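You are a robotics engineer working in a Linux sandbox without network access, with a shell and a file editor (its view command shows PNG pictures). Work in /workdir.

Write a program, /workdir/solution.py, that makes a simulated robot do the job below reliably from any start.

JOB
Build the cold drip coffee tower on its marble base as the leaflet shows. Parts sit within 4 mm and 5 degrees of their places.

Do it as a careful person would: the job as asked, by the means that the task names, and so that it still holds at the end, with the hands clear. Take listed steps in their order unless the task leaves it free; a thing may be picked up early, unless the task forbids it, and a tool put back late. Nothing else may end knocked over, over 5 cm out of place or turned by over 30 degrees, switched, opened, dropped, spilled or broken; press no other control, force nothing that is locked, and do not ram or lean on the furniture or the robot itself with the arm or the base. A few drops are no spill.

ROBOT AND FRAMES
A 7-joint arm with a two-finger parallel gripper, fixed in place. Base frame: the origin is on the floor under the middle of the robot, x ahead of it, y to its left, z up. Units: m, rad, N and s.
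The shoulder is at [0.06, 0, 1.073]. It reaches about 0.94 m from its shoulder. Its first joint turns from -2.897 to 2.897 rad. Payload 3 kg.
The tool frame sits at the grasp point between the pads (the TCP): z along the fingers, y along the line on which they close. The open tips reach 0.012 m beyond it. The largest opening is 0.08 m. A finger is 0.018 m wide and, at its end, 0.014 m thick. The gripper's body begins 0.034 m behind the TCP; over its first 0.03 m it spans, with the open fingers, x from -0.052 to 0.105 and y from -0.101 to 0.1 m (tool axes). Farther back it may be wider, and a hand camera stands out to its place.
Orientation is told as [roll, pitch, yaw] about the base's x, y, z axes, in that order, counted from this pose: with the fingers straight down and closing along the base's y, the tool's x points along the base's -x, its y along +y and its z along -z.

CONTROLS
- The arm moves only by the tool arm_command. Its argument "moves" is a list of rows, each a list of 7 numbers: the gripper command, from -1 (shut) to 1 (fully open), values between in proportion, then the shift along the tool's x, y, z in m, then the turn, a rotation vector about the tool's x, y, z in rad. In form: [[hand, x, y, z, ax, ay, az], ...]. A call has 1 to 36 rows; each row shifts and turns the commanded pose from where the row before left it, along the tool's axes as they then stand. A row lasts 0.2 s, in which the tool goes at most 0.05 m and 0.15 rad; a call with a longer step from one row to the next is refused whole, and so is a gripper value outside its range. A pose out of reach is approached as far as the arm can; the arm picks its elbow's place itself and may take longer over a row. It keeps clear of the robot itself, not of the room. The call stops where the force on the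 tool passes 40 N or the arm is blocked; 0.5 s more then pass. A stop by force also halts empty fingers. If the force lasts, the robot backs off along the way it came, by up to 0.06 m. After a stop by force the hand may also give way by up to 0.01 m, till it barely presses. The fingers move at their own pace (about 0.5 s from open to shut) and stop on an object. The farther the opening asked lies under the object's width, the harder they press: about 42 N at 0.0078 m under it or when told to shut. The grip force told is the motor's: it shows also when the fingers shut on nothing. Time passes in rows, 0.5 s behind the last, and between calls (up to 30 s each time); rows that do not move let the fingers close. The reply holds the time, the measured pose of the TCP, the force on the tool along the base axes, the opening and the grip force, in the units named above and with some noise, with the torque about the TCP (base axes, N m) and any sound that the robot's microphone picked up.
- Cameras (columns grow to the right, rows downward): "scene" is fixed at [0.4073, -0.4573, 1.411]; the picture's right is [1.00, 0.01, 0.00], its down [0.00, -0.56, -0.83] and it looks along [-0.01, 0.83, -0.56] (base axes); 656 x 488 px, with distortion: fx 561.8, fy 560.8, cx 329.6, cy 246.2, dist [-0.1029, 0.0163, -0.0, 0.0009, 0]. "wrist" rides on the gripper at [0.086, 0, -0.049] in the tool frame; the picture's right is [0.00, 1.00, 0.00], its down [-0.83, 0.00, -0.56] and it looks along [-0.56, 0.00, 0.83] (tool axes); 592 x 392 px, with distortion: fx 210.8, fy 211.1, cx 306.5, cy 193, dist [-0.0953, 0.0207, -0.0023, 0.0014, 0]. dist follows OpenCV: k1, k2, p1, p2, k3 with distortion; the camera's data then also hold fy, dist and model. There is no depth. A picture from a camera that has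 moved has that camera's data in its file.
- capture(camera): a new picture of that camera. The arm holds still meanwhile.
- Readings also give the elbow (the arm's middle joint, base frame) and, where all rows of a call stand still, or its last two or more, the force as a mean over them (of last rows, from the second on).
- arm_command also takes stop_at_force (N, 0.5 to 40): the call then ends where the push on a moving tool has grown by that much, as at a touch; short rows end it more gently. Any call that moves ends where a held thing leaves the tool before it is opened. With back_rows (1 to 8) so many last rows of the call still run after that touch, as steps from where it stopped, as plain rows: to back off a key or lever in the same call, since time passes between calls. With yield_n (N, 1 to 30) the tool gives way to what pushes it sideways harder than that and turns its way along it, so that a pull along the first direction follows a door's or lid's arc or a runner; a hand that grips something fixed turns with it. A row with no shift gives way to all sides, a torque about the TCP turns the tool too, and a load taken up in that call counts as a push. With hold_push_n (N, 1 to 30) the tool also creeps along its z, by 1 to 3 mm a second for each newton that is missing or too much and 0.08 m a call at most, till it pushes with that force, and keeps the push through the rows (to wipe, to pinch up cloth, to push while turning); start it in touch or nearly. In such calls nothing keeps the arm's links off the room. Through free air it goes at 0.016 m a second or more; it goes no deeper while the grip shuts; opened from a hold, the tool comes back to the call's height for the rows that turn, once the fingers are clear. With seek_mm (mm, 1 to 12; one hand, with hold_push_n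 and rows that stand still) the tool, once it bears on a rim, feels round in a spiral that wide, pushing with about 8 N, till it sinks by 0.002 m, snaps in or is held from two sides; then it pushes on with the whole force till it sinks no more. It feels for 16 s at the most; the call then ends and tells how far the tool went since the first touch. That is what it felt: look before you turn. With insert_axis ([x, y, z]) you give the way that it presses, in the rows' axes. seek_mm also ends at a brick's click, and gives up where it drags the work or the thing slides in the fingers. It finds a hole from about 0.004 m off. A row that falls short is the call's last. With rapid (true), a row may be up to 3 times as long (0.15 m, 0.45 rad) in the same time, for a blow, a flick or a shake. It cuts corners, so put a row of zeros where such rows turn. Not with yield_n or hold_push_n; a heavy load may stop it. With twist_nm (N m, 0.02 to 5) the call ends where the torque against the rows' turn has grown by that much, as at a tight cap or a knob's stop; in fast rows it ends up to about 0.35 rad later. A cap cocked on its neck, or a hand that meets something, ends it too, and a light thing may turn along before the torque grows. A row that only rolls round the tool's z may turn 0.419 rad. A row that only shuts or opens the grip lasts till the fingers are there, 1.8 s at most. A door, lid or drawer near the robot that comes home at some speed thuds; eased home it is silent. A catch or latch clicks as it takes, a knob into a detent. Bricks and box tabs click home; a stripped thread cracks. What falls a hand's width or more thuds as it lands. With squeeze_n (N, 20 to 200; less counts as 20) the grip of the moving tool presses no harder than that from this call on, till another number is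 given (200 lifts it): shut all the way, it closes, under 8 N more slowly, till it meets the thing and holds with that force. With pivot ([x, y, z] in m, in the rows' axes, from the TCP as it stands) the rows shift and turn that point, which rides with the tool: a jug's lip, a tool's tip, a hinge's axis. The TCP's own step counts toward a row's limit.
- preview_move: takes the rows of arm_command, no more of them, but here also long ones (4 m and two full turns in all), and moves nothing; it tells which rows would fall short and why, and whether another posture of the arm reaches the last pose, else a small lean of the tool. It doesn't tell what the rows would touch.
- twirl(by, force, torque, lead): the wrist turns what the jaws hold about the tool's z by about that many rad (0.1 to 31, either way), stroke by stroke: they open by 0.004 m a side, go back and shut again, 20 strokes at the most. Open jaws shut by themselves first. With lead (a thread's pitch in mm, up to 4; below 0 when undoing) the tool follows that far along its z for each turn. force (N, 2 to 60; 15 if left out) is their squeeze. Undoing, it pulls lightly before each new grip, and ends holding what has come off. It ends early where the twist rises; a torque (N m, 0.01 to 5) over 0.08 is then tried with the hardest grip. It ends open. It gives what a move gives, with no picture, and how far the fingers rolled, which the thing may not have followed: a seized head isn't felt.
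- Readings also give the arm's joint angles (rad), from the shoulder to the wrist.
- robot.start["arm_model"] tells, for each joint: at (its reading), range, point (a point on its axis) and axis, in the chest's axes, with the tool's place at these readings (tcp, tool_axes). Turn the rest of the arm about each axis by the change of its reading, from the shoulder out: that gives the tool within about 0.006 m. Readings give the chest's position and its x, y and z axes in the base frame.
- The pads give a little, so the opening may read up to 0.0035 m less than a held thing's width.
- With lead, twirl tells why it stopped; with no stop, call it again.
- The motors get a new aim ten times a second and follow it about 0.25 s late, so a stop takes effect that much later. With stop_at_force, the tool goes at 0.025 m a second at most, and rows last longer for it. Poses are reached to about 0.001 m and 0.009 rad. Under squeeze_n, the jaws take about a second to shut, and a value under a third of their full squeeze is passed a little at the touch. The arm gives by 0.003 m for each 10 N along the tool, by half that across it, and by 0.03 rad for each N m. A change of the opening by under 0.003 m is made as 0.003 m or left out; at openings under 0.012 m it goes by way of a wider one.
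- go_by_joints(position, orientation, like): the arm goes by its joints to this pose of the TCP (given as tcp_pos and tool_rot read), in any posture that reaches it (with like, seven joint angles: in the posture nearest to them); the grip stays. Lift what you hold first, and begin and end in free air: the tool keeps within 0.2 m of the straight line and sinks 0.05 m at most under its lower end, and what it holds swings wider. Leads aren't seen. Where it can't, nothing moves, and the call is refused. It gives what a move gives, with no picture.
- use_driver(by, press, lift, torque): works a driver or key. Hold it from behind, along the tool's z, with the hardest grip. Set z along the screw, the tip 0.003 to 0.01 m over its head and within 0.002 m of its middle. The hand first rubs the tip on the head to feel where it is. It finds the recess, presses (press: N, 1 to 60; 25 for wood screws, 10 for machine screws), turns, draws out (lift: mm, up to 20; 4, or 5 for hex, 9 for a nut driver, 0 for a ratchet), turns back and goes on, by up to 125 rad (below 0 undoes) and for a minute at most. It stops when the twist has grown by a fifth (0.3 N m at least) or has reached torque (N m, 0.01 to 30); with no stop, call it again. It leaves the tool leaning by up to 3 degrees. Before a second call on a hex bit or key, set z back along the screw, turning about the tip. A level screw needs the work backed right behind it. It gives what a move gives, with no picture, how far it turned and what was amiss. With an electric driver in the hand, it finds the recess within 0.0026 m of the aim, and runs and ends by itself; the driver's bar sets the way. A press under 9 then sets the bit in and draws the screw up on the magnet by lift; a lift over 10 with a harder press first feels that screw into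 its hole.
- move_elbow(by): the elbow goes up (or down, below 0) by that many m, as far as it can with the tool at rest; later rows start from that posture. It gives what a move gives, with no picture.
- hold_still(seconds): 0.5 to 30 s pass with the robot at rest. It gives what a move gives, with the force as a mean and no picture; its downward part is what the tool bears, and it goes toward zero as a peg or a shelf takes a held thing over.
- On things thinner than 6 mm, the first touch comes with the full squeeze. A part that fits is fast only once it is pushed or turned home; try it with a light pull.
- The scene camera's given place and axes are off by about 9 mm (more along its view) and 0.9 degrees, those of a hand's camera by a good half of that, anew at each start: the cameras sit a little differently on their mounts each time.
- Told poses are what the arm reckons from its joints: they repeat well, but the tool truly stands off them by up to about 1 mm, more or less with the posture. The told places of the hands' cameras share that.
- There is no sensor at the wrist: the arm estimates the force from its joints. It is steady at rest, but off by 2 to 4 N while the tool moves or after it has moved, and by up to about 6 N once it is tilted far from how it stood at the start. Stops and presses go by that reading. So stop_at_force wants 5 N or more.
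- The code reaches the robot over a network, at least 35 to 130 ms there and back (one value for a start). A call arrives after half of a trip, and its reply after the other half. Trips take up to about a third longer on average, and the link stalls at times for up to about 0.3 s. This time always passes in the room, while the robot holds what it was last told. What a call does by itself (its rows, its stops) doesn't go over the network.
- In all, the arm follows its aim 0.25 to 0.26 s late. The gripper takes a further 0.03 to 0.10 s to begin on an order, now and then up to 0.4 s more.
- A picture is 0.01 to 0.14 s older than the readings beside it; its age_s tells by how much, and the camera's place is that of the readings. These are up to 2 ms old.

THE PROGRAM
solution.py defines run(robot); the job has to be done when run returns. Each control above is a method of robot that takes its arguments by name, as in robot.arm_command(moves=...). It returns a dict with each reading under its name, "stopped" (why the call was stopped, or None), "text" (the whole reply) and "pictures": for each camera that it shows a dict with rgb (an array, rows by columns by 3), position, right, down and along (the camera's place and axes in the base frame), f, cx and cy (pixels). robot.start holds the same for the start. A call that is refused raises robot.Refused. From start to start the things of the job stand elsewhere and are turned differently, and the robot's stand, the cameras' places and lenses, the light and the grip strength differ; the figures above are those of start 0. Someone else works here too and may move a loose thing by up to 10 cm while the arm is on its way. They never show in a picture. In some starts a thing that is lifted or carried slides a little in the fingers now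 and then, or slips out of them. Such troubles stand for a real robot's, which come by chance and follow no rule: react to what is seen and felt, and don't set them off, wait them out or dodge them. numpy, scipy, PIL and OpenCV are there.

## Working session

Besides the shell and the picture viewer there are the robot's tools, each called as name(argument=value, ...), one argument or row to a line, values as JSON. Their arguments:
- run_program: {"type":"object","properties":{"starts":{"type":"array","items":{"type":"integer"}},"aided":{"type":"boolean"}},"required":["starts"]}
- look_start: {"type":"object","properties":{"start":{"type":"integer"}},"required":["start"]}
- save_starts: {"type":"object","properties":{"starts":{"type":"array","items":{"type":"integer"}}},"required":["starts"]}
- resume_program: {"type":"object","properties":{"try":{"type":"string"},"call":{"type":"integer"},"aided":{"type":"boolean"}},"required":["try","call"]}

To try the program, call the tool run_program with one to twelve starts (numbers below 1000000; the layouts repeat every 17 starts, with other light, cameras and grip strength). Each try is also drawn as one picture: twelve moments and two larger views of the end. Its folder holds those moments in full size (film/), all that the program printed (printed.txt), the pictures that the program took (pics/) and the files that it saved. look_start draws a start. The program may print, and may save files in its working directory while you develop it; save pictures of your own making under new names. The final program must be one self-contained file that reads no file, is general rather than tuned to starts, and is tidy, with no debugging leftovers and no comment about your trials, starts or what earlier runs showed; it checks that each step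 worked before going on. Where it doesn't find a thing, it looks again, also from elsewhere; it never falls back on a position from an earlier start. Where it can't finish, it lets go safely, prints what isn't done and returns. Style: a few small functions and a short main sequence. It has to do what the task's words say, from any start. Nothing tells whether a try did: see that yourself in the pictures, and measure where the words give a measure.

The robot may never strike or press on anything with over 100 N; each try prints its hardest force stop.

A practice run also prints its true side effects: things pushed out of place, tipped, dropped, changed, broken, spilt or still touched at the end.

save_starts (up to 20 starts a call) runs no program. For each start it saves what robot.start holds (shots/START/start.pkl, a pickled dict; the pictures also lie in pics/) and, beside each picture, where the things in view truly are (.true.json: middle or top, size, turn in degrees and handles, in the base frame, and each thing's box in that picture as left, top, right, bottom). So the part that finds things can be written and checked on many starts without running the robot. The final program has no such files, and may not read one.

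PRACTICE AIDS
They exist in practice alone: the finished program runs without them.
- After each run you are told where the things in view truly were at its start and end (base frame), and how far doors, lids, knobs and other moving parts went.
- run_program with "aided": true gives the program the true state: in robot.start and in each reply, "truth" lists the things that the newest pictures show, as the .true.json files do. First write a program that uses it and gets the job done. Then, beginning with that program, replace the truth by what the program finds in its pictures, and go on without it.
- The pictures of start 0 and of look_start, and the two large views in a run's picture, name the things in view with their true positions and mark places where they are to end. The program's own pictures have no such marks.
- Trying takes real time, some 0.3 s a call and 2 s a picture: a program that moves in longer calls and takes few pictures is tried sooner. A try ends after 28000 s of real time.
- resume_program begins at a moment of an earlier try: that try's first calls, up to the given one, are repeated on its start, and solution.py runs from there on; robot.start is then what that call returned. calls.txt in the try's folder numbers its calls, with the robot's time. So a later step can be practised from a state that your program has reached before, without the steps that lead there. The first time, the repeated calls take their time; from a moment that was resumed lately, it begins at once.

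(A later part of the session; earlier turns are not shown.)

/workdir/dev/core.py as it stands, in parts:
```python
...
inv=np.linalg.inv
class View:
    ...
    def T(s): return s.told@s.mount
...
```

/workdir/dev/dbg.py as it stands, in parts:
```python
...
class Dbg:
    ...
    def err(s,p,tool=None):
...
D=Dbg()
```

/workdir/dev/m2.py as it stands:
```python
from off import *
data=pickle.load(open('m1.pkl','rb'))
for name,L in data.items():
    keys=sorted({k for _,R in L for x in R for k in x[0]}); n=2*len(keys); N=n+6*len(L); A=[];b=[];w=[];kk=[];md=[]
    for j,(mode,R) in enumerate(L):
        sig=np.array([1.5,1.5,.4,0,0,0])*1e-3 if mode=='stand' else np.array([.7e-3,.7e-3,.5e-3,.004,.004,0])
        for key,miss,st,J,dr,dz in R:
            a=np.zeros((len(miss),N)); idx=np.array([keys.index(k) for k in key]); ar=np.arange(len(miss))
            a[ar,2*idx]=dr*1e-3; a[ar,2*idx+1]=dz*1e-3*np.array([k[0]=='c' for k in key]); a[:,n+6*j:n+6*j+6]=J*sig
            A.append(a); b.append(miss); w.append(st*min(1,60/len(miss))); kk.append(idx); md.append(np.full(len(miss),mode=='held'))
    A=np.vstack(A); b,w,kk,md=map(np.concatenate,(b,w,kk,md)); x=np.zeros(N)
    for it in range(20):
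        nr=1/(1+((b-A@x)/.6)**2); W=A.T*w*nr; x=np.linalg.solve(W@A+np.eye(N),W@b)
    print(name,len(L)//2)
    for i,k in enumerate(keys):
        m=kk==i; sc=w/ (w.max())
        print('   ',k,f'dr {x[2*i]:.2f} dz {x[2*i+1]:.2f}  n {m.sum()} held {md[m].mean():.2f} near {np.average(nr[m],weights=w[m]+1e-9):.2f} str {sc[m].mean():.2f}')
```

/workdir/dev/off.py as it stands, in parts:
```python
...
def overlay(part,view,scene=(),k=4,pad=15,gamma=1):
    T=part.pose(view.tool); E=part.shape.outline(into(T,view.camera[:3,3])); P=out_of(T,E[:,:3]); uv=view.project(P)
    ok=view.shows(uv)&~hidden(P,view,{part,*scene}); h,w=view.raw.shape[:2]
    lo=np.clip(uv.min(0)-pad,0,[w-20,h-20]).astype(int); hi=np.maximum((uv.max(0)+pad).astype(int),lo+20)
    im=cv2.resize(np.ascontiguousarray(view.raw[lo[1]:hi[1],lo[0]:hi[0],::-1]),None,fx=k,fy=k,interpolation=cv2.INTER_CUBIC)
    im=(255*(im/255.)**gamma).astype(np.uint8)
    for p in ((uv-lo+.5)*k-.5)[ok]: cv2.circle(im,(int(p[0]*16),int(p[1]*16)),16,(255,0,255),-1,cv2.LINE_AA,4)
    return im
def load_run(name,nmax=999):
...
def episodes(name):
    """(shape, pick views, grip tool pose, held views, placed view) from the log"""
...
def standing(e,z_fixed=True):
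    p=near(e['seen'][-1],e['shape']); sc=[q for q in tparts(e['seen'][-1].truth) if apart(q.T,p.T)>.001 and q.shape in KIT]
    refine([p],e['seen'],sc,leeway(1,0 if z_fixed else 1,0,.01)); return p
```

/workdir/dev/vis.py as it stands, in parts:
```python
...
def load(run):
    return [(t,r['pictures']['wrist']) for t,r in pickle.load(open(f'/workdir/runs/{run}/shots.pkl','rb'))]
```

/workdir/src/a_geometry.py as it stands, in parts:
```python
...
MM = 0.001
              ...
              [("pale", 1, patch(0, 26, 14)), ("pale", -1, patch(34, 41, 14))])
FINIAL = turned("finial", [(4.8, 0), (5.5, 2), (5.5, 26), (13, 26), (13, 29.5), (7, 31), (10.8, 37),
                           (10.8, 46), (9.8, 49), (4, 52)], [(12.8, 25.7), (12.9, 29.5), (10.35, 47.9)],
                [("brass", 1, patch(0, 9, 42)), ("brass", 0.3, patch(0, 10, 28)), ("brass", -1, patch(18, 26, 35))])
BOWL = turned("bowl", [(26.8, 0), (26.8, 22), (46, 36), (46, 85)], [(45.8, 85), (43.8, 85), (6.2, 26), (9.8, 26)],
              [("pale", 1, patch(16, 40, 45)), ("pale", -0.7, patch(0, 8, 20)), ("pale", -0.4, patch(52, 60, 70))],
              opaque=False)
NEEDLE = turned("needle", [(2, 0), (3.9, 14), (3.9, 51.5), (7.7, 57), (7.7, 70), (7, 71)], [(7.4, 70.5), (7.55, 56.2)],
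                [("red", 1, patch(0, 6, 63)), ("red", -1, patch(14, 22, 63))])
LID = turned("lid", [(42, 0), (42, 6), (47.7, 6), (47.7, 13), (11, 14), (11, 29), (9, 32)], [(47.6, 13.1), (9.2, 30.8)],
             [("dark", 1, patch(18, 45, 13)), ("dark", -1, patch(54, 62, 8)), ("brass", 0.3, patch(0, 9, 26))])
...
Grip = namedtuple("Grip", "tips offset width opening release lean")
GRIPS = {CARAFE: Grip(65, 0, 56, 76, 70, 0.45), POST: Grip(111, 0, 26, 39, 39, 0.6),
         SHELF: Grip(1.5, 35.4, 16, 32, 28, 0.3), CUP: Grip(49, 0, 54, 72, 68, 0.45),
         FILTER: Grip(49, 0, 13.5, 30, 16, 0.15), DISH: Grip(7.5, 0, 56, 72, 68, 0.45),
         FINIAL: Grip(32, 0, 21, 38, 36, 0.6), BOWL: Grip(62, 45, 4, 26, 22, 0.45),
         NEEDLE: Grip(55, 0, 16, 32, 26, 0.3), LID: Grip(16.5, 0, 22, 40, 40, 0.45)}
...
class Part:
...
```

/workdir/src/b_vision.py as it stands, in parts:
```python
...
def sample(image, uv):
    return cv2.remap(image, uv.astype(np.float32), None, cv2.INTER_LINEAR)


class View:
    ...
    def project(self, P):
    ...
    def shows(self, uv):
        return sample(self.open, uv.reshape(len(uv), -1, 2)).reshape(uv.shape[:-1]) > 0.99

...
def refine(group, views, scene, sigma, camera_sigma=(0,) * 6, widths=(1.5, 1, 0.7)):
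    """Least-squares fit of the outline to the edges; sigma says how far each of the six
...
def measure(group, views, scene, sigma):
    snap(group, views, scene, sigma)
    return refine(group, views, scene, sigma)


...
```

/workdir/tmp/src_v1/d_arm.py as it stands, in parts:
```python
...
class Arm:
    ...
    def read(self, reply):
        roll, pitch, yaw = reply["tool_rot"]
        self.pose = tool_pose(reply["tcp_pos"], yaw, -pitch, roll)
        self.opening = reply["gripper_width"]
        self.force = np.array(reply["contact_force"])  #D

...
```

```bash
cd /workdir/dev; cat > h3.py <<'E'
from off import *
for r in sys.argv[1].split(','):
    job,E=episodes(r)
    for e in E:
        if e['grip'] is None or not e['held'] or e['width']<.001: continue
        p=standing(e); load=Part(p.shape,inv(e['grip'])@p.T,True); y0=load.T[1,3]
        out=f"{r[-7:]} {p.shape.name:7s} w {e['width']*1000:.1f} y0 {y0*1000:.1f}"
        for v in e['held'][:2]:
            D.truth=v.truth; slid=replace(load); b=load.T
            steady=refine([load],[v],[],np.array([.7*MM,.7*MM,.5*MM,.004,.005,.01]))
            moved=measure([slid],[v],[],np.array([3*MM,.7*MM,3*MM,.01,.06,.02]))
            def ch(A,B):
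                d=Rotation.from_matrix(B[:3,:3]@A[:3,:3].T).as_rotvec(); t=(B[:3,3]-A[:3,3])*1000
                return '['+' '.join(f'{x:.1f}' for x in t)+f' r{np.degrees(d[0]):.1f} {np.degrees(d[1]):.1f}]'
            out+=f" | {steady:.2f} {ch(b,load.T)} {D.err(load,v.tool)}"+(f" W {moved:.2f} {ch(b,slid.T)}" if moved>1.08*steady else '')
        print(out,flush=True)
    del job,E
E
export OMP_NUM_THREADS=1; timeout 500 python3 h3.py 015_start13,015_start14,016_start1,016_start3,016_start4
```

```text
start13 carafe  w 54.9 y0 0.1 | 0.47 [0.1 0.3 0.1 r-0.0 0.1] <-1.1 0.5 -0.6> | 0.51 [-0.1 -0.1 0.0 r0.0 -0.0] <-0.1 0.7 0.2>
start13 post    w 25.9 y0 0.5 | 0.66 [0.0 -0.2 -0.4 r0.0 0.0] <-1.3 0.9 0.7> | 0.71 [0.1 -0.1 -0.2 r0.0 0.0] <-0.7 0.6 0.9 T1>
start13 post    w 25.9 y0 0.0 | 0.68 [-0.1 0.4 -0.1 r-0.0 -0.0] <-0.8 0.5 0.9> W 0.73 [-0.3 0.4 -0.0 r-0.0 -0.5] | 0.71 [0.1 0.0 -0.0 r-0.0 0.0] <-1.3 0.7 0.4 T1>
start13 shelf   w 14.7 y0 35.7 | 0.67 [0.6 -0.5 0.4 r0.1 -0.1] <-1.0 0.9 -0.8 y-0.6> | 0.68 [-0.0 0.0 0.0 r-0.0 0.0] <-1.0 0.7 -0.6 y-0.5 T1>
start14 carafe  w 54.0 y0 -0.3 | 0.49 [-0.3 0.2 -0.1 r0.0 -0.0] <0.2 0.8 0.2> | 0.53 [0.2 -0.1 -0.1 r0.0 0.1] <0.4 0.2 0.4>
start14 post    w 25.6 y0 0.5 | 0.61 [-0.1 -0.1 -0.6 r0.0 0.1] <0.3 0.4 0.1> | 0.58 [0.0 -0.0 -0.0 r0.0 0.0] <0.5 1.1 0.6 T1>
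start14 post    w 25.6 y0 0.2 | 0.70 [0.2 -0.0 0.1 r-0.0 -0.0] <0.1 0.9 -0.5> W 0.76 [0.4 0.0 -0.9 r0.1 0.1] | 0.65 [0.1 -0.0 -0.0 r0.0 0.0] <0.2 0.4 -0.3 T1> W 0.71 [1.0 -0.1 -2.1 r0.2 0.8]
start14 shelf   w 14.8 y0 -35.2 | 0.58 [-0.6 0.4 -0.1 r0.1 -0.0] <-0.1 1.1 0.5 y-0.4> | 0.62 [-0.0 0.1 -0.0 r0.0 -0.0] <-0.2 0.3 0.2 y-0.2>
start14 cup     w 54.0 y0 0.1 | 0.44 [-0.2 -0.1 -0.3 r0.0 -0.1] <0.5 0.5 0.9> | 0.45 [-0.0 0.0 -0.1 r0.0 -0.1] <0.3 0.6 0.7 T1>
start14 dish    w 54.4 y0 -0.7 | 0.59 [0.0 0.9 -0.1 r-0.0 0.0] <0.3 0.2 0.6> | 0.65 [0.1 0.1 -0.1 r-0.0 -0.0] <-0.1 0.9 0.9>
start14 post    w 25.8 y0 -0.2 | 0.55 [-0.1 -0.2 -0.2 r0.1 0.0] <0.4 0.5 0.4> | 0.60 [0.1 0.1 -0.1 r-0.0 0.0] <-0.2 0.8 0.7 T1>
start14 post    w 25.8 y0 -0.3 | 0.68 [-0.1 0.2 -0.5 r0.0 0.1] <-0.0 0.9 1.0> | 0.67 [0.1 0.0 -0.1 r0.0 0.0] <0.3 0.4 0.3 T1>
start14 shelf   w 14.8 y0 -35.3 | 0.62 [0.8 0.5 -0.0 r0.1 -0.1] <-0.2 0.6 0.2 y0.6> | 0.60 [0.0 0.1 -0.0 r0.0 -0.0] <-0.1 0.5 0.0 y0.5>
start14 finial  w 21.2 y0 -0.3 | 0.49 [-0.5 0.4 -0.3 r-0.0 -0.0] <0.0 0.7 0.3> | 0.49 [0.1 0.1 -0.1 r0.0 0.0] <-0.3 0.7 0.6>
start14 finial  w 21.2 y0 -0.0 | 0.38 [-0.3 -0.0 -0.1 r0.0 -0.0] <0.2 0.2 0.4> W 0.43 [-1.3 0.0 0.7 r-0.1 0.4] | 0.44 [-0.2 0.2 -0.0 r0.0 -0.0] <-0.5 0.8 0.4>
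start14 bowl    w 4.4 y0 44.5 | 0.40 [-0.4 -0.9 -0.3 r0.0 -0.1] <-0.2 0.1 0.4 T1> W 0.49 [-0.0 -1.3 -0.7 r0.4 0.2] | 0.46 [0.3 -0.3 -0.3 r0.0 0.2] <-0.5 0.1 0.4> W 0.52 [0.6 -0.6 -0.5 r0.3 0.3]
start14 needle  w 15.2 y0 0.3 | 0.57 [-0.4 0.2 -0.3 r-0.0 0.0] <0.7 1.1 0.1> | 0.66 [-0.0 -0.1 0.0 r0.0 0.0] <0.6 1.2 0.0 T2>
start14 lid     w 21.0 y0 0.1 | 0.53 [0.1 0.0 0.1 r-0.0 -0.1] <0.3 0.3 0.7> | 0.49 [0.1 -0.0 0.0 r-0.0 -0.0] <0.4 0.1 -0.0 T3>
_start1 carafe  w 53.9 y0 0.5 | 0.45 [-0.3 -0.2 -0.2 r-0.0 -0.0] <0.4 0.3 0.1> | 0.47 [0.1 -0.1 -0.1 r0.0 -0.0] <0.2 -0.1 -0.2>
_start1 post    w 25.5 y0 0.2 | 0.70 [-0.1 0.0 -0.4 r-0.1 0.0] <0.1 0.8 0.3> | 0.69 [0.1 0.0 -0.1 r-0.0 0.0] <-0.2 0.2 0.1>
_start1 post    w 25.5 y0 0.5 | 0.75 [-0.2 0.4 -0.5 r-0.1 0.0] <-0.1 -0.5 0.4> | 0.71 [0.1 0.0 -0.1 r-0.0 0.0] <0.1 -0.2 0.2>
_start1 shelf   w 14.7 y0 35.4 | 0.63 [-0.3 -0.4 0.1 r-0.0 -0.1] <0.1 0.1 0.3 y0.3> | 0.67 [-0.0 -0.0 0.0 r-0.0 -0.0] <0.3 0.3 -0.1 y0.3>
_start1 cup     w 53.2 y0 0.1 | 0.40 [-0.2 0.1 -0.1 r0.0 -0.1] <-0.1 -0.4 -0.3> | 0.43 [-0.0 -0.0 -0.0 r0.0 -0.0] <-0.2 -0.1 0.9>
_start1 filter  w 12.9 y0 -0.1 | 0.54 [-0.2 0.3 -0.3 r0.0 -0.0] <0.3 0.4 -0.0> | 0.51 [0.0 0.1 -0.0 r-0.0 -0.0] <0.6 0.4 0.3>
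_start1 dish    w 55.3 y0 -0.2 | 0.64 [0.1 0.3 0.0 r0.0 -0.0] <0.2 -0.2 -0.0> | 0.67 [0.0 0.0 -0.0 r0.0 -0.0] <0.4 -0.1 0.5>
_start1 post    w 25.5 y0 -0.2 | 0.60 [-0.2 -0.0 -0.4 r0.1 0.0] <-0.1 0.2 0.1> | 0.64 [0.2 -0.1 -0.1 r0.1 0.1] <0.2 0.3 0.2>
_start1 post    w 24.8 y0 0.4 | 0.74 [-0.2 -0.2 -0.5 r0.1 0.1] <0.5 -0.3 0.3> | 0.74 [0.3 -0.0 -0.1 r0.0 0.1] <0.2 -0.6 0.7>
_start1 shelf   w 14.7 y0 35.7 | 0.67 [0.2 -0.5 0.1 r0.0 -0.1] <1.2 0.2 0.2 y-0.2 T1> | 0.70 [0.0 -0.1 -0.1 r-0.0 0.0] <0.4 -0.4 -0.3 y-0.6>
_start1 finial  w 21.3 y0 1.2 | 0.45 [-0.2 -0.9 -0.3 r0.0 0.0] <0.3 0.1 -0.5 T1> | 0.49 [0.0 -0.3 -0.1 r0.0 0.0] <0.2 0.3 -0.1 T1>
_start1 finial  w 21.3 y0 -0.3 | 0.43 [-0.2 -0.2 -0.4 r0.0 0.0] <0.9 0.3 -0.1 T1> W 0.49 [0.8 -0.2 -1.2 r-0.3 0.4] | 0.45 [-0.0 0.1 -0.1 r-0.0 0.0] <0.9 -0.3 0.5 T1>
_start3 carafe  w 55.1 y0 0.5 | 0.43 [-0.2 -0.1 0.3 r0.0 0.0] <-0.7 0.1 -0.7> | 0.49 [0.1 -0.1 0.1 r0.1 0.1] <-0.8 0.0 -0.2>
_start3 post    w 25.8 y0 0.4 | 0.69 [-0.5 -0.2 0.1 r0.0 -0.1] <-0.1 -0.1 0.1> | 0.63 [-0.1 -0.1 0.2 r0.0 -0.0] <-0.1 0.7 0.5>
_start3 post    w 26.0 y0 0.8 | 0.74 [-0.4 -0.1 0.0 r0.1 -0.0] <0.1 0.3 0.1> | 0.78 [0.1 -0.0 -0.1 r0.0 0.0] <0.4 0.2 0.2 T1>
_start3 shelf   w 14.8 y0 34.9 | 0.54 [0.5 0.3 0.6 r0.1 -0.2] <-0.1 0.6 -0.3 y-0.3> W 0.59 [0.4 0.6 0.8 r0.0 -0.2] | 0.58 [-0.1 0.2 0.1 r-0.0 0.0] <0.2 0.3 -0.9 y-0.2>
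_start3 cup     w 53.0 y0 -0.1 | 0.33 [0.0 0.2 0.3 r0.0 -0.0] <-0.5 0.5 -0.6> | 0.38 [-0.1 0.1 0.2 r0.0 0.0] <-0.2 0.6 0.1>
_start3 filter  w 12.7 y0 -0.5 | 0.46 [0.2 0.5 -0.0 r0.0 0.1] <0.0 0.3 -0.7 T1> | 0.45 [-0.1 0.1 0.0 r0.0 0.0] <-0.2 0.9 0.2 T1>
_start3 dish    w 54.5 y0 -0.0 | 0.56 [-0.2 0.5 0.4 r-0.0 0.1] <-0.4 -0.4 -0.3> | 0.59 [-0.1 0.0 0.1 r0.0 0.0] <-0.5 0.0 -0.3>
_start3 post    w 25.6 y0 0.7 | 0.54 [-0.1 0.2 0.2 r0.0 -0.0] <0.1 0.3 -0.1> | 0.54 [-0.1 -0.0 0.1 r0.0 0.0] <-0.1 0.6 -0.4>
_start3 post    w 25.8 y0 0.4 | 0.59 [-0.1 0.1 0.2 r0.0 0.0] <-0.9 0.2 -0.0> W 0.65 [-0.1 0.1 0.8 r-0.0 0.6] | 0.59 [-0.0 0.0 0.1 r0.0 0.0] <-0.3 -0.1 -0.8>
_start3 shelf   w 14.6 y0 35.0 | 0.62 [0.3 0.0 0.7 r0.1 -0.0] <0.1 -0.1 -0.2 y0.1> | 0.61 [-0.0 0.1 0.1 r-0.0 0.0] <0.1 0.2 -0.0 y-0.4>
_start3 finial  w 20.9 y0 -0.5 | 0.34 [-0.4 0.5 -0.2 r0.0 0.0] <0.1 -0.2 0.1 T1> | 0.34 [-0.1 -0.1 -0.0 r0.1 -0.0] <-0.5 -0.2 -0.7 T1> W 0.43 [-1.0 -0.4 2.4 r0.5 2.2]
_start3 finial  w 21.1 y0 0.2 | 0.43 [0.1 0.1 -0.0 r0.0 0.0] <-0.2 0.4 0.5> | 0.44 [-0.0 0.2 -0.0 r0.0 0.0] <-1.0 0.7 0.4>
_start3 bowl    w 4.4 y0 -44.5 | 0.14 [-0.3 1.3 0.3 r-0.1 0.1] <-0.4 -0.4 -0.7 T1> W 0.29 [0.1 1.7 0.6 r-0.2 1.1] | 0.28 [-0.2 0.6 0.2 r-0.1 -0.0] <-0.9 0.5 0.1 T1>
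_start3 needle  w 14.8 y0 0.3 | 0.50 [0.0 0.2 0.1 r0.0 0.0] <-1.0 -0.8 -0.0 T1> | 0.47 [-0.0 -0.1 0.0 r0.1 0.0] <0.0 0.5 -0.7 T1> W 0.51 [-1.0 -0.8 0.6 r0.9 -0.1]
_start3 lid     w 20.9 y0 0.4 | 0.29 [-0.1 -0.1 0.6 r-0.0 -0.1] <-0.8 -0.8 -0.1> W 0.58 [-1.8 0.1 1.3 r0.1 -4.8] | 0.39 [-0.4 0.3 0.3 r-0.0 -0.2] <-0.8 -0.2 -0.7 T4> W 0.53 [-0.7 0.5 1.3 r-0.1 -2.5]
_start4 carafe  w 56.0 y0 0.5 | 0.52 [-0.1 -0.0 0.2 r0.0 0.1] <-0.6 0.3 -0.2> | 0.55 [0.1 0.0 0.0 r0.0 0.1] <-0.3 0.0 -0.3>
_start4 post    w 26.0 y0 0.0 | 0.73 [0.0 -0.2 -0.0 r0.1 -0.0] <-0.4 0.5 0.5 T1> | 0.72 [0.0 -0.0 -0.0 r0.0 -0.0] <-1.1 0.1 0.7>
_start4 post    w 25.7 y0 0.3 | 0.63 [0.3 0.5 -0.3 r-0.1 0.0] <-1.2 0.5 0.6> W 0.71 [0.0 0.5 0.7 r0.0 -1.3] | 0.73 [0.0 0.0 -0.1 r-0.0 -0.0] <-0.6 -0.0 0.3>
_start4 shelf   w 15.0 y0 34.9 | 0.72 [0.8 0.3 0.2 r0.0 -0.1] <-0.1 -0.0 -0.3 y-0.3> | 0.75 [-0.0 0.1 0.1 r-0.0 0.0] <0.2 0.6 -0.6 y-0.2>
_start4 cup     w 53.8 y0 -0.5 | 0.49 [-0.1 0.6 -0.0 r0.0 -0.1] <-0.6 0.1 0.0> | 0.47 [-0.0 0.0 -0.0 r0.0 -0.0] <-0.9 0.4 0.3>
_start4 filter  w 12.9 y0 -0.1 | 0.64 [-0.1 0.4 -0.0 r-0.0 0.0] <-0.8 0.7 -0.5> | 0.67 [-0.0 0.0 0.0 r0.0 0.0] <-0.2 -0.0 -0.5>
_start4 dish    w 55.3 y0 -0.3 | 0.71 [-0.2 0.7 0.0 r-0.0 0.0] <-1.2 0.7 0.2> | 0.71 [-0.1 0.1 0.0 r-0.0 -0.0] <-0.8 0.2 -0.4>
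_start4 post    w 25.7 y0 -0.0 | 0.75 [0.1 -0.0 -0.0 r0.0 -0.0] <-0.8 -0.2 -0.0> | 0.72 [0.1 0.0 -0.0 r-0.0 -0.0] <-1.2 -0.2 -0.0>
_start4 post    w 25.5 y0 -0.2 | 0.65 [0.2 0.5 -0.1 r-0.1 0.1] <-0.3 0.5 0.2> | 0.65 [0.1 0.0 -0.1 r-0.0 0.1] <-0.5 0.4 0.6>
_start4 shelf   w 15.0 y0 35.7 | 0.69 [0.6 -0.4 0.4 r0.1 -0.1] <0.2 0.2 -0.5 y-0.2> | 0.76 [-0.0 0.0 0.0 r-0.0 0.0] <0.3 0.1 -0.2 y-0.2>
_start4 finial  w 21.3 y0 -0.1 | 0.43 [0.0 0.5 -0.0 r-0.0 0.0] <-0.6 0.6 0.1> W 0.47 [0.1 0.3 0.9 r0.2 1.6] | 0.44 [0.1 0.2 0.0 r-0.0 0.0] <-0.3 0.1 0.1>
_start4 finial  w 21.3 y0 0.7 | 0.39 [-0.2 -0.1 -0.1 r0.0 -0.0] <-0.4 0.1 -0.5 T1> W 0.49 [2.5 0.1 -2.6 r-0.2 0.5] | 0.42 [-0.0 0.2 -0.0 r-0.0 0.0] <-0.1 0.4 0.1 T1> W 0.51 [1.1 0.3 -0.0 r-0.3 2.0]
_start4 bowl    w 3.8 y0 -44.8 | 0.25 [-0.0 0.1 0.5 r-0.1 -0.0] <1.8 -0.6 0.0 T1> W 0.35 [-1.0 -0.3 1.5 r0.1 -0.8] | 0.26 [-0.1 0.1 0.5 r-0.1 0.0] <1.5 -0.6 -1.0 T1> W 0.44 [0.9 2.0 -0.2 r-0.3 -0.4]
_start4 needle  w 15.0 y0 -0.3 | 0.62 [0.2 0.5 0.0 r-0.0 0.0] <-1.1 0.4 0.4> | 0.60 [0.1 -0.0 -0.1 r0.1 0.0] <-0.9 -0.0 -0.1>
_start4 lid     w 21.1 y0 -0.2 | 0.49 [-0.3 0.6 0.1 r-0.0 -0.1] <-0.6 0.4 -0.2> W 0.59 [-0.7 0.6 0.5 r-0.1 -4.2] | 0.50 [-0.0 0.0 0.1 r-0.0 -0.1] <-1.1 0.4 -0.8>
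```

```bash
cd /workdir/dev; cat > h4.py <<'E'
from off import *
ims=[]
for r in sys.argv[1].split(','):
    job,E=episodes(r)
    for e in E:
        if e['grip'] is None or not e['held'] or e['width']<.001 or e['shape'].name not in sys.argv[2].split(','): continue
        p=standing(e); load=Part(p.shape,inv(e['grip'])@p.T,True)
        v=e['held'][0]; refine([load],[v],[],np.array([.7*MM,.7*MM,.5*MM,.004,.005,.01]))
        ims.append(overlay(load,v,k=int(sys.argv[3]),gamma=.8))
    del job,E
H=max(i.shape[0] for i in ims); cv2.imwrite('../tmp/a.png',np.hstack([np.pad(i,((0,H-i.shape[0]),(0,4),(0,0))) for i in ims]))
E
export OMP_NUM_THREADS=1; timeout 500 python3 h4.py 016_start3 lid,bowl 3; cp ../tmp/a.png ../tmp/b.png;  timeout 500 python3 h4.py 016_start3,016_start4 finial 5
```

```text
(no output)
```

View /workdir/tmp/b.png

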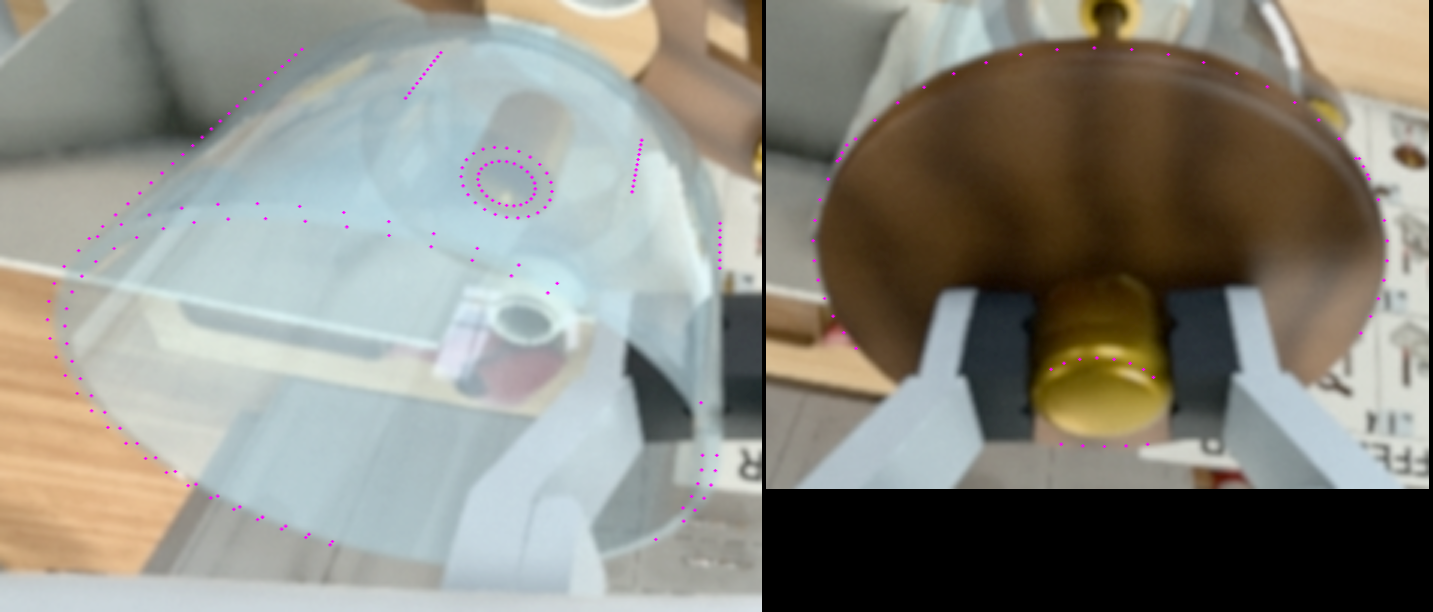

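View /workdir/tmp/a.png

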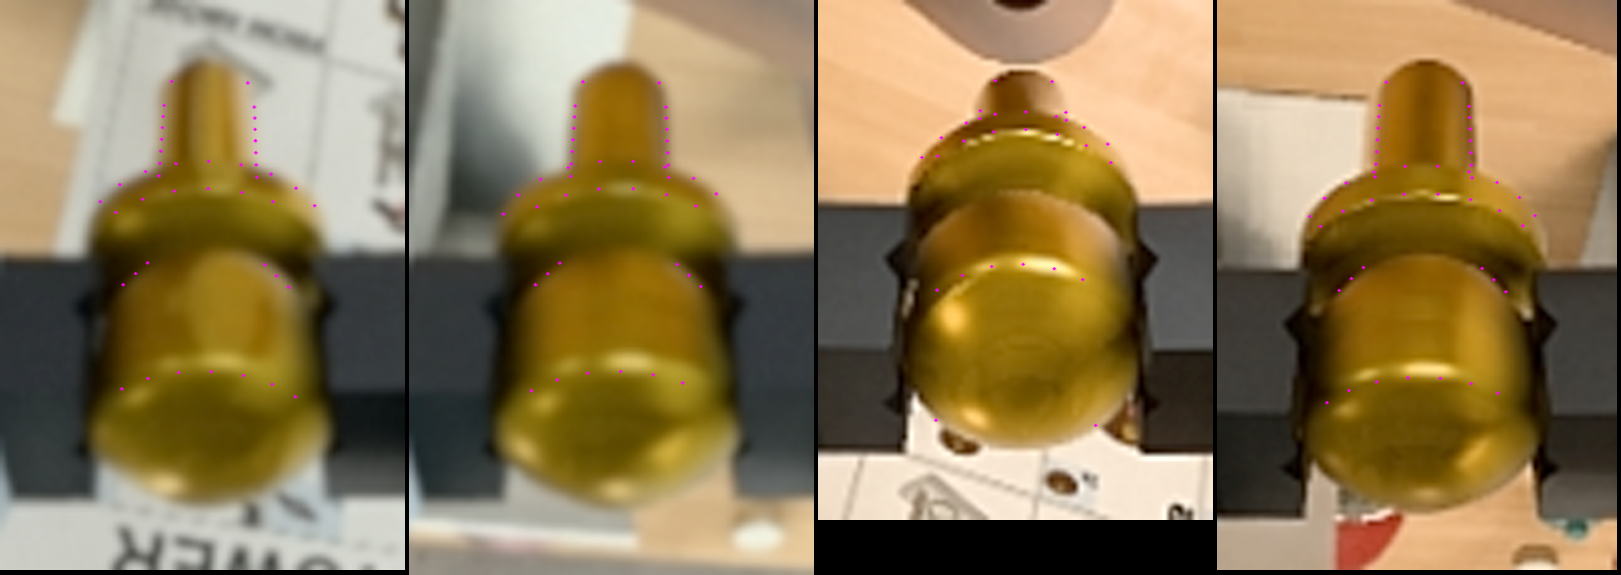

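```bash
cd /workdir; python3 - <<'E'
p='src/a_geometry.py'; s=open(p).read()
def rep(a,b):
    global s
    assert a in s,a
    s=s.replace(a,b)
rep("[(12.8, 25.7), (12.9, 29.5), (10.35, 47.9)]","\n                [(5, 0), (12.8, 25.7), (12.9, 29.5), (10.5, 36), (10.5, 48), (6, 51.3)]")
rep("[(45.8, 85), (43.8, 85), (6.2, 26), (9.8, 26)]","\n              [(45.9, 85), (43.9, 85), (45, 34), (6.2, 26), (9.9, 26), (26, 22)]")
rep("[(47.6, 13.1), (9.2, 30.8)]","\n             [(47.6, 6.5), (47.6, 13.1), (9.8, 30)]")
rep("(2, 0), (3.9, 14)","(2.5, 0), (3.9, 12)")
rep("(5.5, 2), (5.5, 26), (13, 26)","(5.6, 2), (5.6, 26), (12.9, 26)")
s=s.replace(", \n",",\n")
open(p,'w').write(s)
E
cd dev; export OMP_NUM_THREADS=1; timeout 300 python3 m1.py 015_start14,016_start1,016_start3,016_start4 && python3 m2.py | sed 's/np.float64//g' | awk '/^[a-z]/{p=($1=="finial"||$1=="bowl"||$1=="lid")} p'; timeout 500 python3 h4.py 016_start4 lid,bowl 3; cp ../tmp/a.png ../tmp/b.png;  timeout 500 python3 h4.py 016_start3,016_start4 finial 5
```

```text
015_start14
016_start1
016_start3
016_start4
finial 8
    ('c', (5.0), (0.0)) dr 0.14 dz 0.09  n 351 held 0.54 near 0.72 str 0.63
    ('c', (6.0), (51.3)) dr 0.01 dz 0.05  n 748 held 0.49 near 0.50 str 0.39
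    ('c', (10.5), (36.0)) dr -0.67 dz -0.84  n 292 held 0.38 near 0.56 str 0.52
    ('c', (10.5), (48.0)) dr -0.14 dz -0.04  n 469 held 0.25 near 0.59 str 0.60
    ('c', (12.8), (25.7)) dr -0.01 dz 0.06  n 360 held 0.46 near 0.76 str 0.61
    ('c', (12.9), (29.5)) dr 0.04 dz 0.13  n 384 held 0.31 near 0.58 str 0.59
    ('s', 0, 2) dr 0.29 dz 0.00  n 52 held 0.62 near 0.82 str 0.64
    ('s', 2, 26) dr 0.12 dz 0.00  n 314 held 0.73 near 0.73 str 0.63
    ('s', 26, 30) dr -0.17 dz 0.00  n 74 held 0.14 near 0.81 str 0.64
    ('s', 31, 37) dr -0.23 dz 0.00  n 124 held 0.61 near 0.68 str 0.61
    ('s', 37, 46) dr -0.03 dz 0.00  n 160 held 0.00 near 0.65 str 0.60
    ('s', 46, 49) dr 0.21 dz 0.00  n 32 held 0.00 near 0.83 str 0.62
    ('s', 49, 52) dr 0.54 dz 0.00  n 32 held 0.88 near 0.69 str 0.72
bowl 3
    ('c', (6.2), (26.0)) dr -0.07 dz -0.24  n 288 held 0.50 near 0.69 str 0.71
    ('c', (9.9), (26.0)) dr 0.01 dz -0.36  n 288 held 0.50 near 0.76 str 0.78
    ('c', (26.0), (22.0)) dr 0.09 dz 0.22  n 624 held 0.50 near 0.60 str 0.48
    ('c', (43.9), (85.0)) dr 0.07 dz -0.02  n 589 held 0.41 near 0.50 str 0.58
    ('c', (45.0), (34.0)) dr -0.09 dz 0.61  n 720 held 0.47 near 0.42 str 0.41
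    ('c', (45.9), (85.0)) dr 0.01 dz -0.14  n 595 held 0.41 near 0.58 str 0.64
    ('s', 0, 22) dr 0.09 dz 0.00  n 264 held 0.50 near 0.51 str 0.33
    ('s', 36, 85) dr -0.01 dz 0.00  n 478 held 0.40 near 0.77 str 0.75
lid 3
    ('c', (9.8), (30.0)) dr 0.41 dz 0.19  n 142 held 0.30 near 0.43 str 0.62
    ('c', (47.6), (6.5)) dr 0.06 dz 1.11  n 265 held 0.50 near 0.75 str 0.66
    ('c', (47.6), (13.1)) dr 0.07 dz -0.32  n 633 held 0.41 near 0.72 str 0.64
    ('s', 6, 13) dr 0.18 dz 0.00  n 72 held 0.50 near 0.84 str 0.78
    ('s', 14, 29) dr -0.15 dz 0.00  n 84 held 0.00 near 0.76 str 0.49
    ('s', 29, 32) dr -0.05 dz 0.00  n 14 held 0.14 near 0.72 str 0.43
```

View /workdir/tmp/b.png

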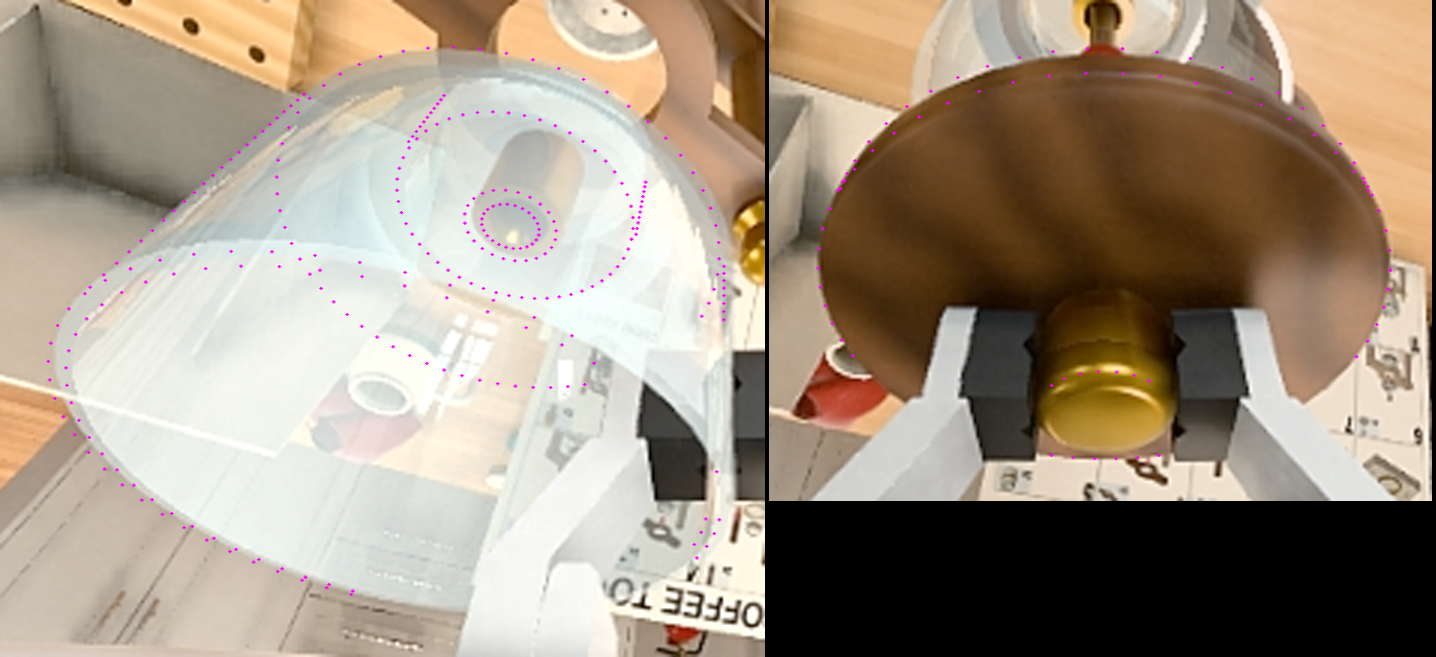

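View /workdir/tmp/a.png

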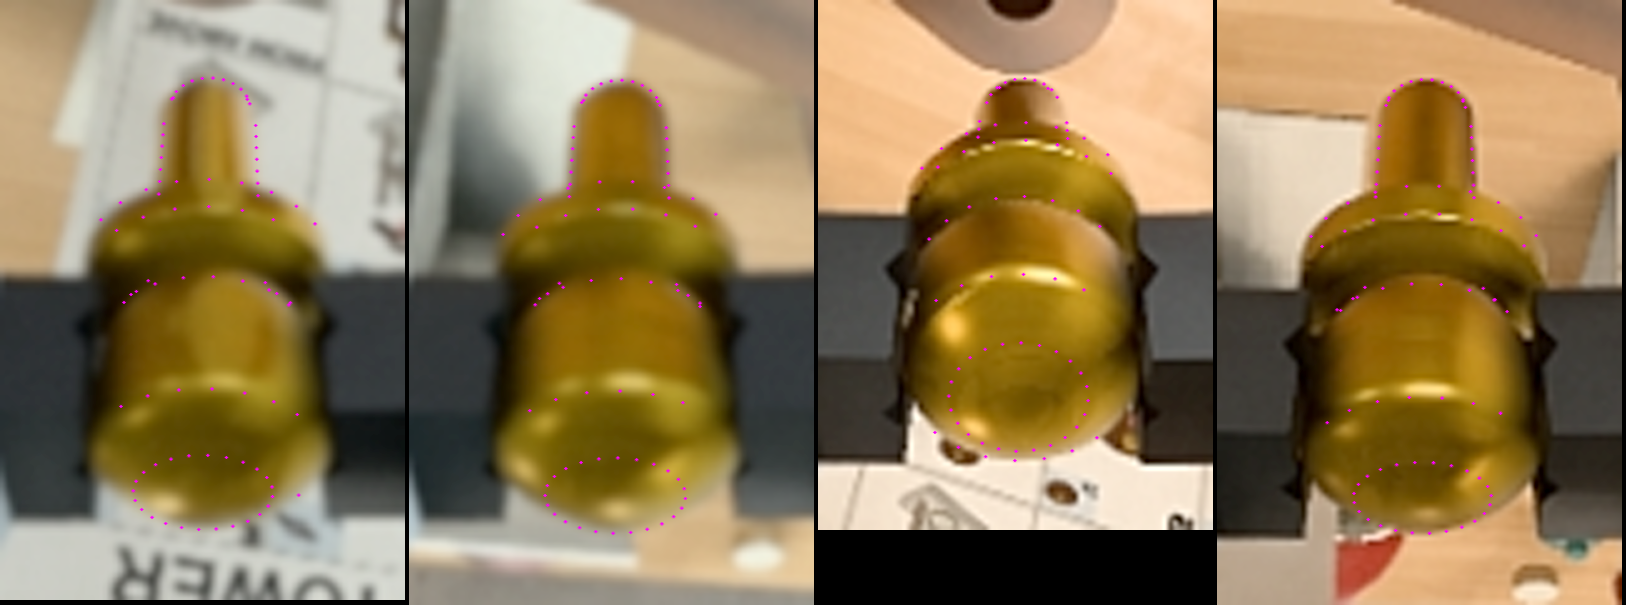

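```bash
cd /workdir; python3 - <<'E'
p='src/a_geometry.py'; s=open(p).read()
def rep(a,b):
    global s
    assert a in s,a
    s=s.replace(a,b)
rep("(10.5, 36), (10.5, 48), (6, 51.3)]","(9.8, 35.2), (10.4, 48)]")
rep("(5, 0), (12.8, 25.7)","(5.1, 0), (12.8, 25.7)")
rep("[(4.8, 0), (5.6, 2), (5.6, 26), (12.9, 26)","[(5.1, 0), (5.7, 2), (5.7, 26), (12.9, 26)")
rep("(9.8, 49), (4, 52)]","(10, 49), (4.8, 52)]")
rep("(45, 34), (6.2, 26), (9.9, 26), (26, 22)]","(44.9, 34.8), (6.2, 25.8), (9.9, 25.8)]")
rep("[(42, 0), (42, 6), (47.7, 6), (47.7, 13)","[(42, 0), (42, 7), (47.7, 7), (47.7, 13)")
rep("[(47.6, 6.5), (47.6, 13.1), (9.8, 30)]","[(47.6, 7.6), (47.6, 12.8), (10.2, 30.2)]")
rep("Grip(62, 45, 4,","Grip(62, 43.2, 4,")
rep("Grip(1.5, 35.4, 16,","Grip(1.5, 35.2, 15,")
open(p,'w').write(s)
s=open('dev/h3.py').read()
s=s.replace("y0=load.T[1,3]","y0=load.T[1,3]\n        if p.shape is BOWL: load.T[1,3]=np.sign(y0)*.0432")
open('dev/h3.py','w').write(s)
E
cd dev; export OMP_NUM_THREADS=1; timeout 500 python3 h3.py 015_start14,016_start1,016_start3,016_start4 | grep -E ' W |bowl|lid|finial'
```

```text
start14 post    w 25.6 y0 0.2 | 0.70 [0.2 -0.0 0.1 r-0.0 -0.0] <0.1 0.9 -0.5> W 0.76 [0.4 0.0 -0.9 r0.1 0.1] | 0.65 [0.1 -0.0 -0.0 r0.0 0.0] <0.2 0.4 -0.3 T1> W 0.71 [1.0 -0.1 -2.1 r0.2 0.8]
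start14 finial  w 21.2 y0 -0.3 | 0.46 [-0.6 0.4 -0.1 r-0.0 -0.0] <0.0 0.9 0.1> | 0.46 [0.2 0.1 0.0 r0.0 0.1] <-0.4 0.8 0.3>
start14 finial  w 21.2 y0 -0.1 | 0.55 [-0.5 -0.0 -0.0 r0.0 -0.1] <0.4 0.6 0.4> | 0.53 [-0.0 0.1 0.1 r0.0 -0.0] <-0.3 1.1 0.3>
start14 bowl    w 4.4 y0 44.5 | 0.37 [-0.3 0.4 -0.4 r-0.1 -0.1] <-0.2 0.0 0.5 T1> W 0.41 [0.0 0.2 -0.7 r0.2 0.2] | 0.38 [0.1 -0.1 -0.2 r0.0 0.1] <-0.5 0.2 0.3> W 0.44 [0.4 -0.5 -0.4 r0.5 0.3]
start14 lid     w 21.0 y0 0.1 | 0.50 [-0.2 0.0 -0.3 r0.0 0.1] <0.5 0.7 1.1> W 0.54 [-0.0 0.0 -0.4 r0.0 0.5] | 0.47 [0.0 -0.0 -0.0 r0.0 0.1] <0.6 0.5 0.5 T3>
_start1 finial  w 21.3 y0 1.2 | 0.41 [-0.4 -0.9 -0.0 r0.1 -0.1] <0.4 0.3 -0.8 T1> | 0.40 [0.0 -0.2 0.0 r0.0 0.0] <0.2 0.4 -0.5 T1> W 0.44 [-0.1 -0.3 0.8 r0.1 1.2]
_start1 finial  w 21.3 y0 -0.3 | 0.49 [-0.2 -0.1 -0.3 r0.0 0.1] <0.9 0.4 -0.2 T1> | 0.46 [-0.1 0.0 -0.0 r0.0 0.0] <0.9 -0.2 0.3 T1>
_start3 shelf   w 14.8 y0 34.9 | 0.54 [0.5 0.3 0.6 r0.1 -0.2] <-0.1 0.6 -0.3 y-0.3> W 0.59 [0.4 0.6 0.8 r0.0 -0.2] | 0.58 [-0.1 0.2 0.1 r-0.0 0.0] <0.2 0.3 -0.9 y-0.2>
_start3 post    w 25.8 y0 0.4 | 0.59 [-0.1 0.1 0.2 r0.0 0.0] <-0.9 0.2 -0.0> W 0.65 [-0.1 0.1 0.8 r-0.0 0.6] | 0.59 [-0.0 0.0 0.1 r0.0 0.0] <-0.3 -0.1 -0.8>
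_start3 finial  w 20.9 y0 -0.5 | 0.36 [-0.3 0.7 -0.0 r0.0 0.0] <-0.1 -0.1 -0.1 T1> W 0.43 [-1.3 0.4 1.1 r0.5 0.6] | 0.35 [-0.0 -0.1 0.1 r0.1 0.0] <-0.7 -0.1 -0.9 T1> W 0.42 [-0.6 -0.3 1.0 r0.5 0.8]
_start3 finial  w 21.1 y0 0.1 | 0.50 [-0.2 0.1 0.2 r0.0 -0.1] <-0.0 0.6 0.3> W 0.53 [-1.0 0.1 0.9 r0.2 -0.1] | 0.52 [0.2 0.2 0.1 r0.0 0.1] <-0.9 0.8 0.1>
_start3 bowl    w 4.4 y0 -44.6 | 0.25 [-0.5 0.5 0.5 r-0.1 0.0] <-0.7 0.0 -0.9 T1> W 0.28 [-0.5 0.5 0.7 r-0.3 0.1] | 0.24 [-0.1 0.1 0.1 r-0.0 0.0] <-0.8 0.6 0.0 T1>
_start3 needle  w 14.8 y0 0.3 | 0.51 [0.0 0.1 0.2 r0.0 0.0] <-1.0 -0.8 -0.1 T1> | 0.50 [-0.0 -0.1 0.0 r0.1 0.0] <0.0 0.5 -0.7 T1> W 0.55 [-1.4 -0.7 0.7 r0.8 -0.3]
_start3 lid     w 20.9 y0 0.4 | 0.50 [-0.9 0.1 0.2 r-0.0 0.0] <-0.6 0.2 0.3> | 0.45 [0.0 0.1 0.1 r0.0 -0.0] <-0.5 0.5 -0.1 T4>
_start4 post    w 25.7 y0 0.3 | 0.63 [0.3 0.5 -0.3 r-0.1 0.0] <-1.2 0.5 0.6> W 0.71 [0.0 0.5 0.7 r0.0 -1.3] | 0.73 [0.0 0.0 -0.1 r-0.0 -0.0] <-0.6 -0.0 0.3>
_start4 finial  w 21.3 y0 -0.1 | 0.46 [-0.1 0.4 -0.1 r0.0 0.0] <-0.5 0.6 0.2> W 0.52 [0.5 0.3 -0.6 r0.4 0.3] | 0.44 [0.1 0.1 -0.0 r-0.0 0.0] <-0.2 0.1 0.2>
_start4 finial  w 21.3 y0 0.7 | 0.49 [-0.3 0.1 -0.0 r-0.0 -0.1] <-0.2 0.3 -0.6 T1> | 0.50 [-0.0 0.1 0.1 r-0.0 -0.0] <0.1 0.5 -0.1 T1>
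_start4 bowl    w 3.8 y0 -44.9 | 0.25 [0.7 0.2 0.4 r-0.1 0.1] <0.6 0.6 0.1 T1> W 0.40 [0.7 0.3 0.4 r-0.4 -0.4] | 0.37 [0.5 0.2 0.0 r-0.0 -0.1] <-0.4 0.5 -0.5 T1> W 0.40 [0.3 0.4 -0.1 r-0.2 -0.4]
_start4 lid     w 21.1 y0 -0.2 | 0.54 [-0.1 0.7 -0.2 r-0.0 -0.1] <-0.4 0.5 0.1> | 0.54 [0.0 0.0 -0.0 r0.0 -0.0] <-1.0 0.5 -0.3>
```

```bash
cd /workdir/dev; cat > c6.py <<'E'
from off import *
for n in sys.argv[1].split(','):
    job,V,C=load_run(n,45); print(n)
    for v in list(V.values())[::4]:
        uv=v.project(job.table); S=sample(v.rgb,uv)[v.shows(uv)]
        print('  ',v.i,len(S),np.median(S,0).round() if len(S) else '', 'body',v.rgb[-6:-2,280:330].mean((0,1)).round())
E
export OMP_NUM_THREADS=1; timeout 300 python3 c6.py 016_start2,016_start3
```

```text
016_start2
   2 1262 [213. 174. 131.] body [210. 212. 215.]
   10 594 [236. 189. 138.] body [232. 234. 236.]
   18 620 [212. 176. 134.] body [203. 204. 205.]
   26 1398 [228. 186. 138.] body [201. 198. 197.]
   34 1587 [223. 181. 134.] body [183. 180. 178.]
   42 869 [205. 167. 123.] body [218. 217. 216.]
   50 796 [214. 172. 125.] body [199. 194. 189.]
   78 1313 [217. 181. 138.] body [194. 190. 188.]
   88 1266 [213. 181. 137.] body [201. 204. 207.]
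   97 1430 [217. 178. 135.] body [175. 173. 171.]
   105 1350 [218. 175. 129.] body [180. 174. 171.]
   115 0  body [243. 241. 240.]
016_start3
   2 1306 [194. 166. 124.] body [193. 208. 216.]
   10 605 [199. 174. 131.] body [202. 214. 218.]
   18 616 [199. 169. 123.] body [190. 204. 212.]
   26 1498 [183. 159. 117.] body [170. 179. 184.]
   34 539 [167. 153. 111.] body [162. 169. 171.]
   63 229 [146. 130.  86.] body [191. 190. 181.]
   103 639 [187. 169. 130.] body [162. 163. 160.]
   123 1010 [176. 166. 126.] body [161. 162. 159.]
   159 933 [134. 124.  93.] body [188. 196. 194.]
   176 1146 [174. 155. 120.] body [178. 191. 199.]
   216 667 [200. 168. 120.] body [173. 182. 185.]
   267 1582 [155. 134. 100.] body [158. 166. 171.]
```

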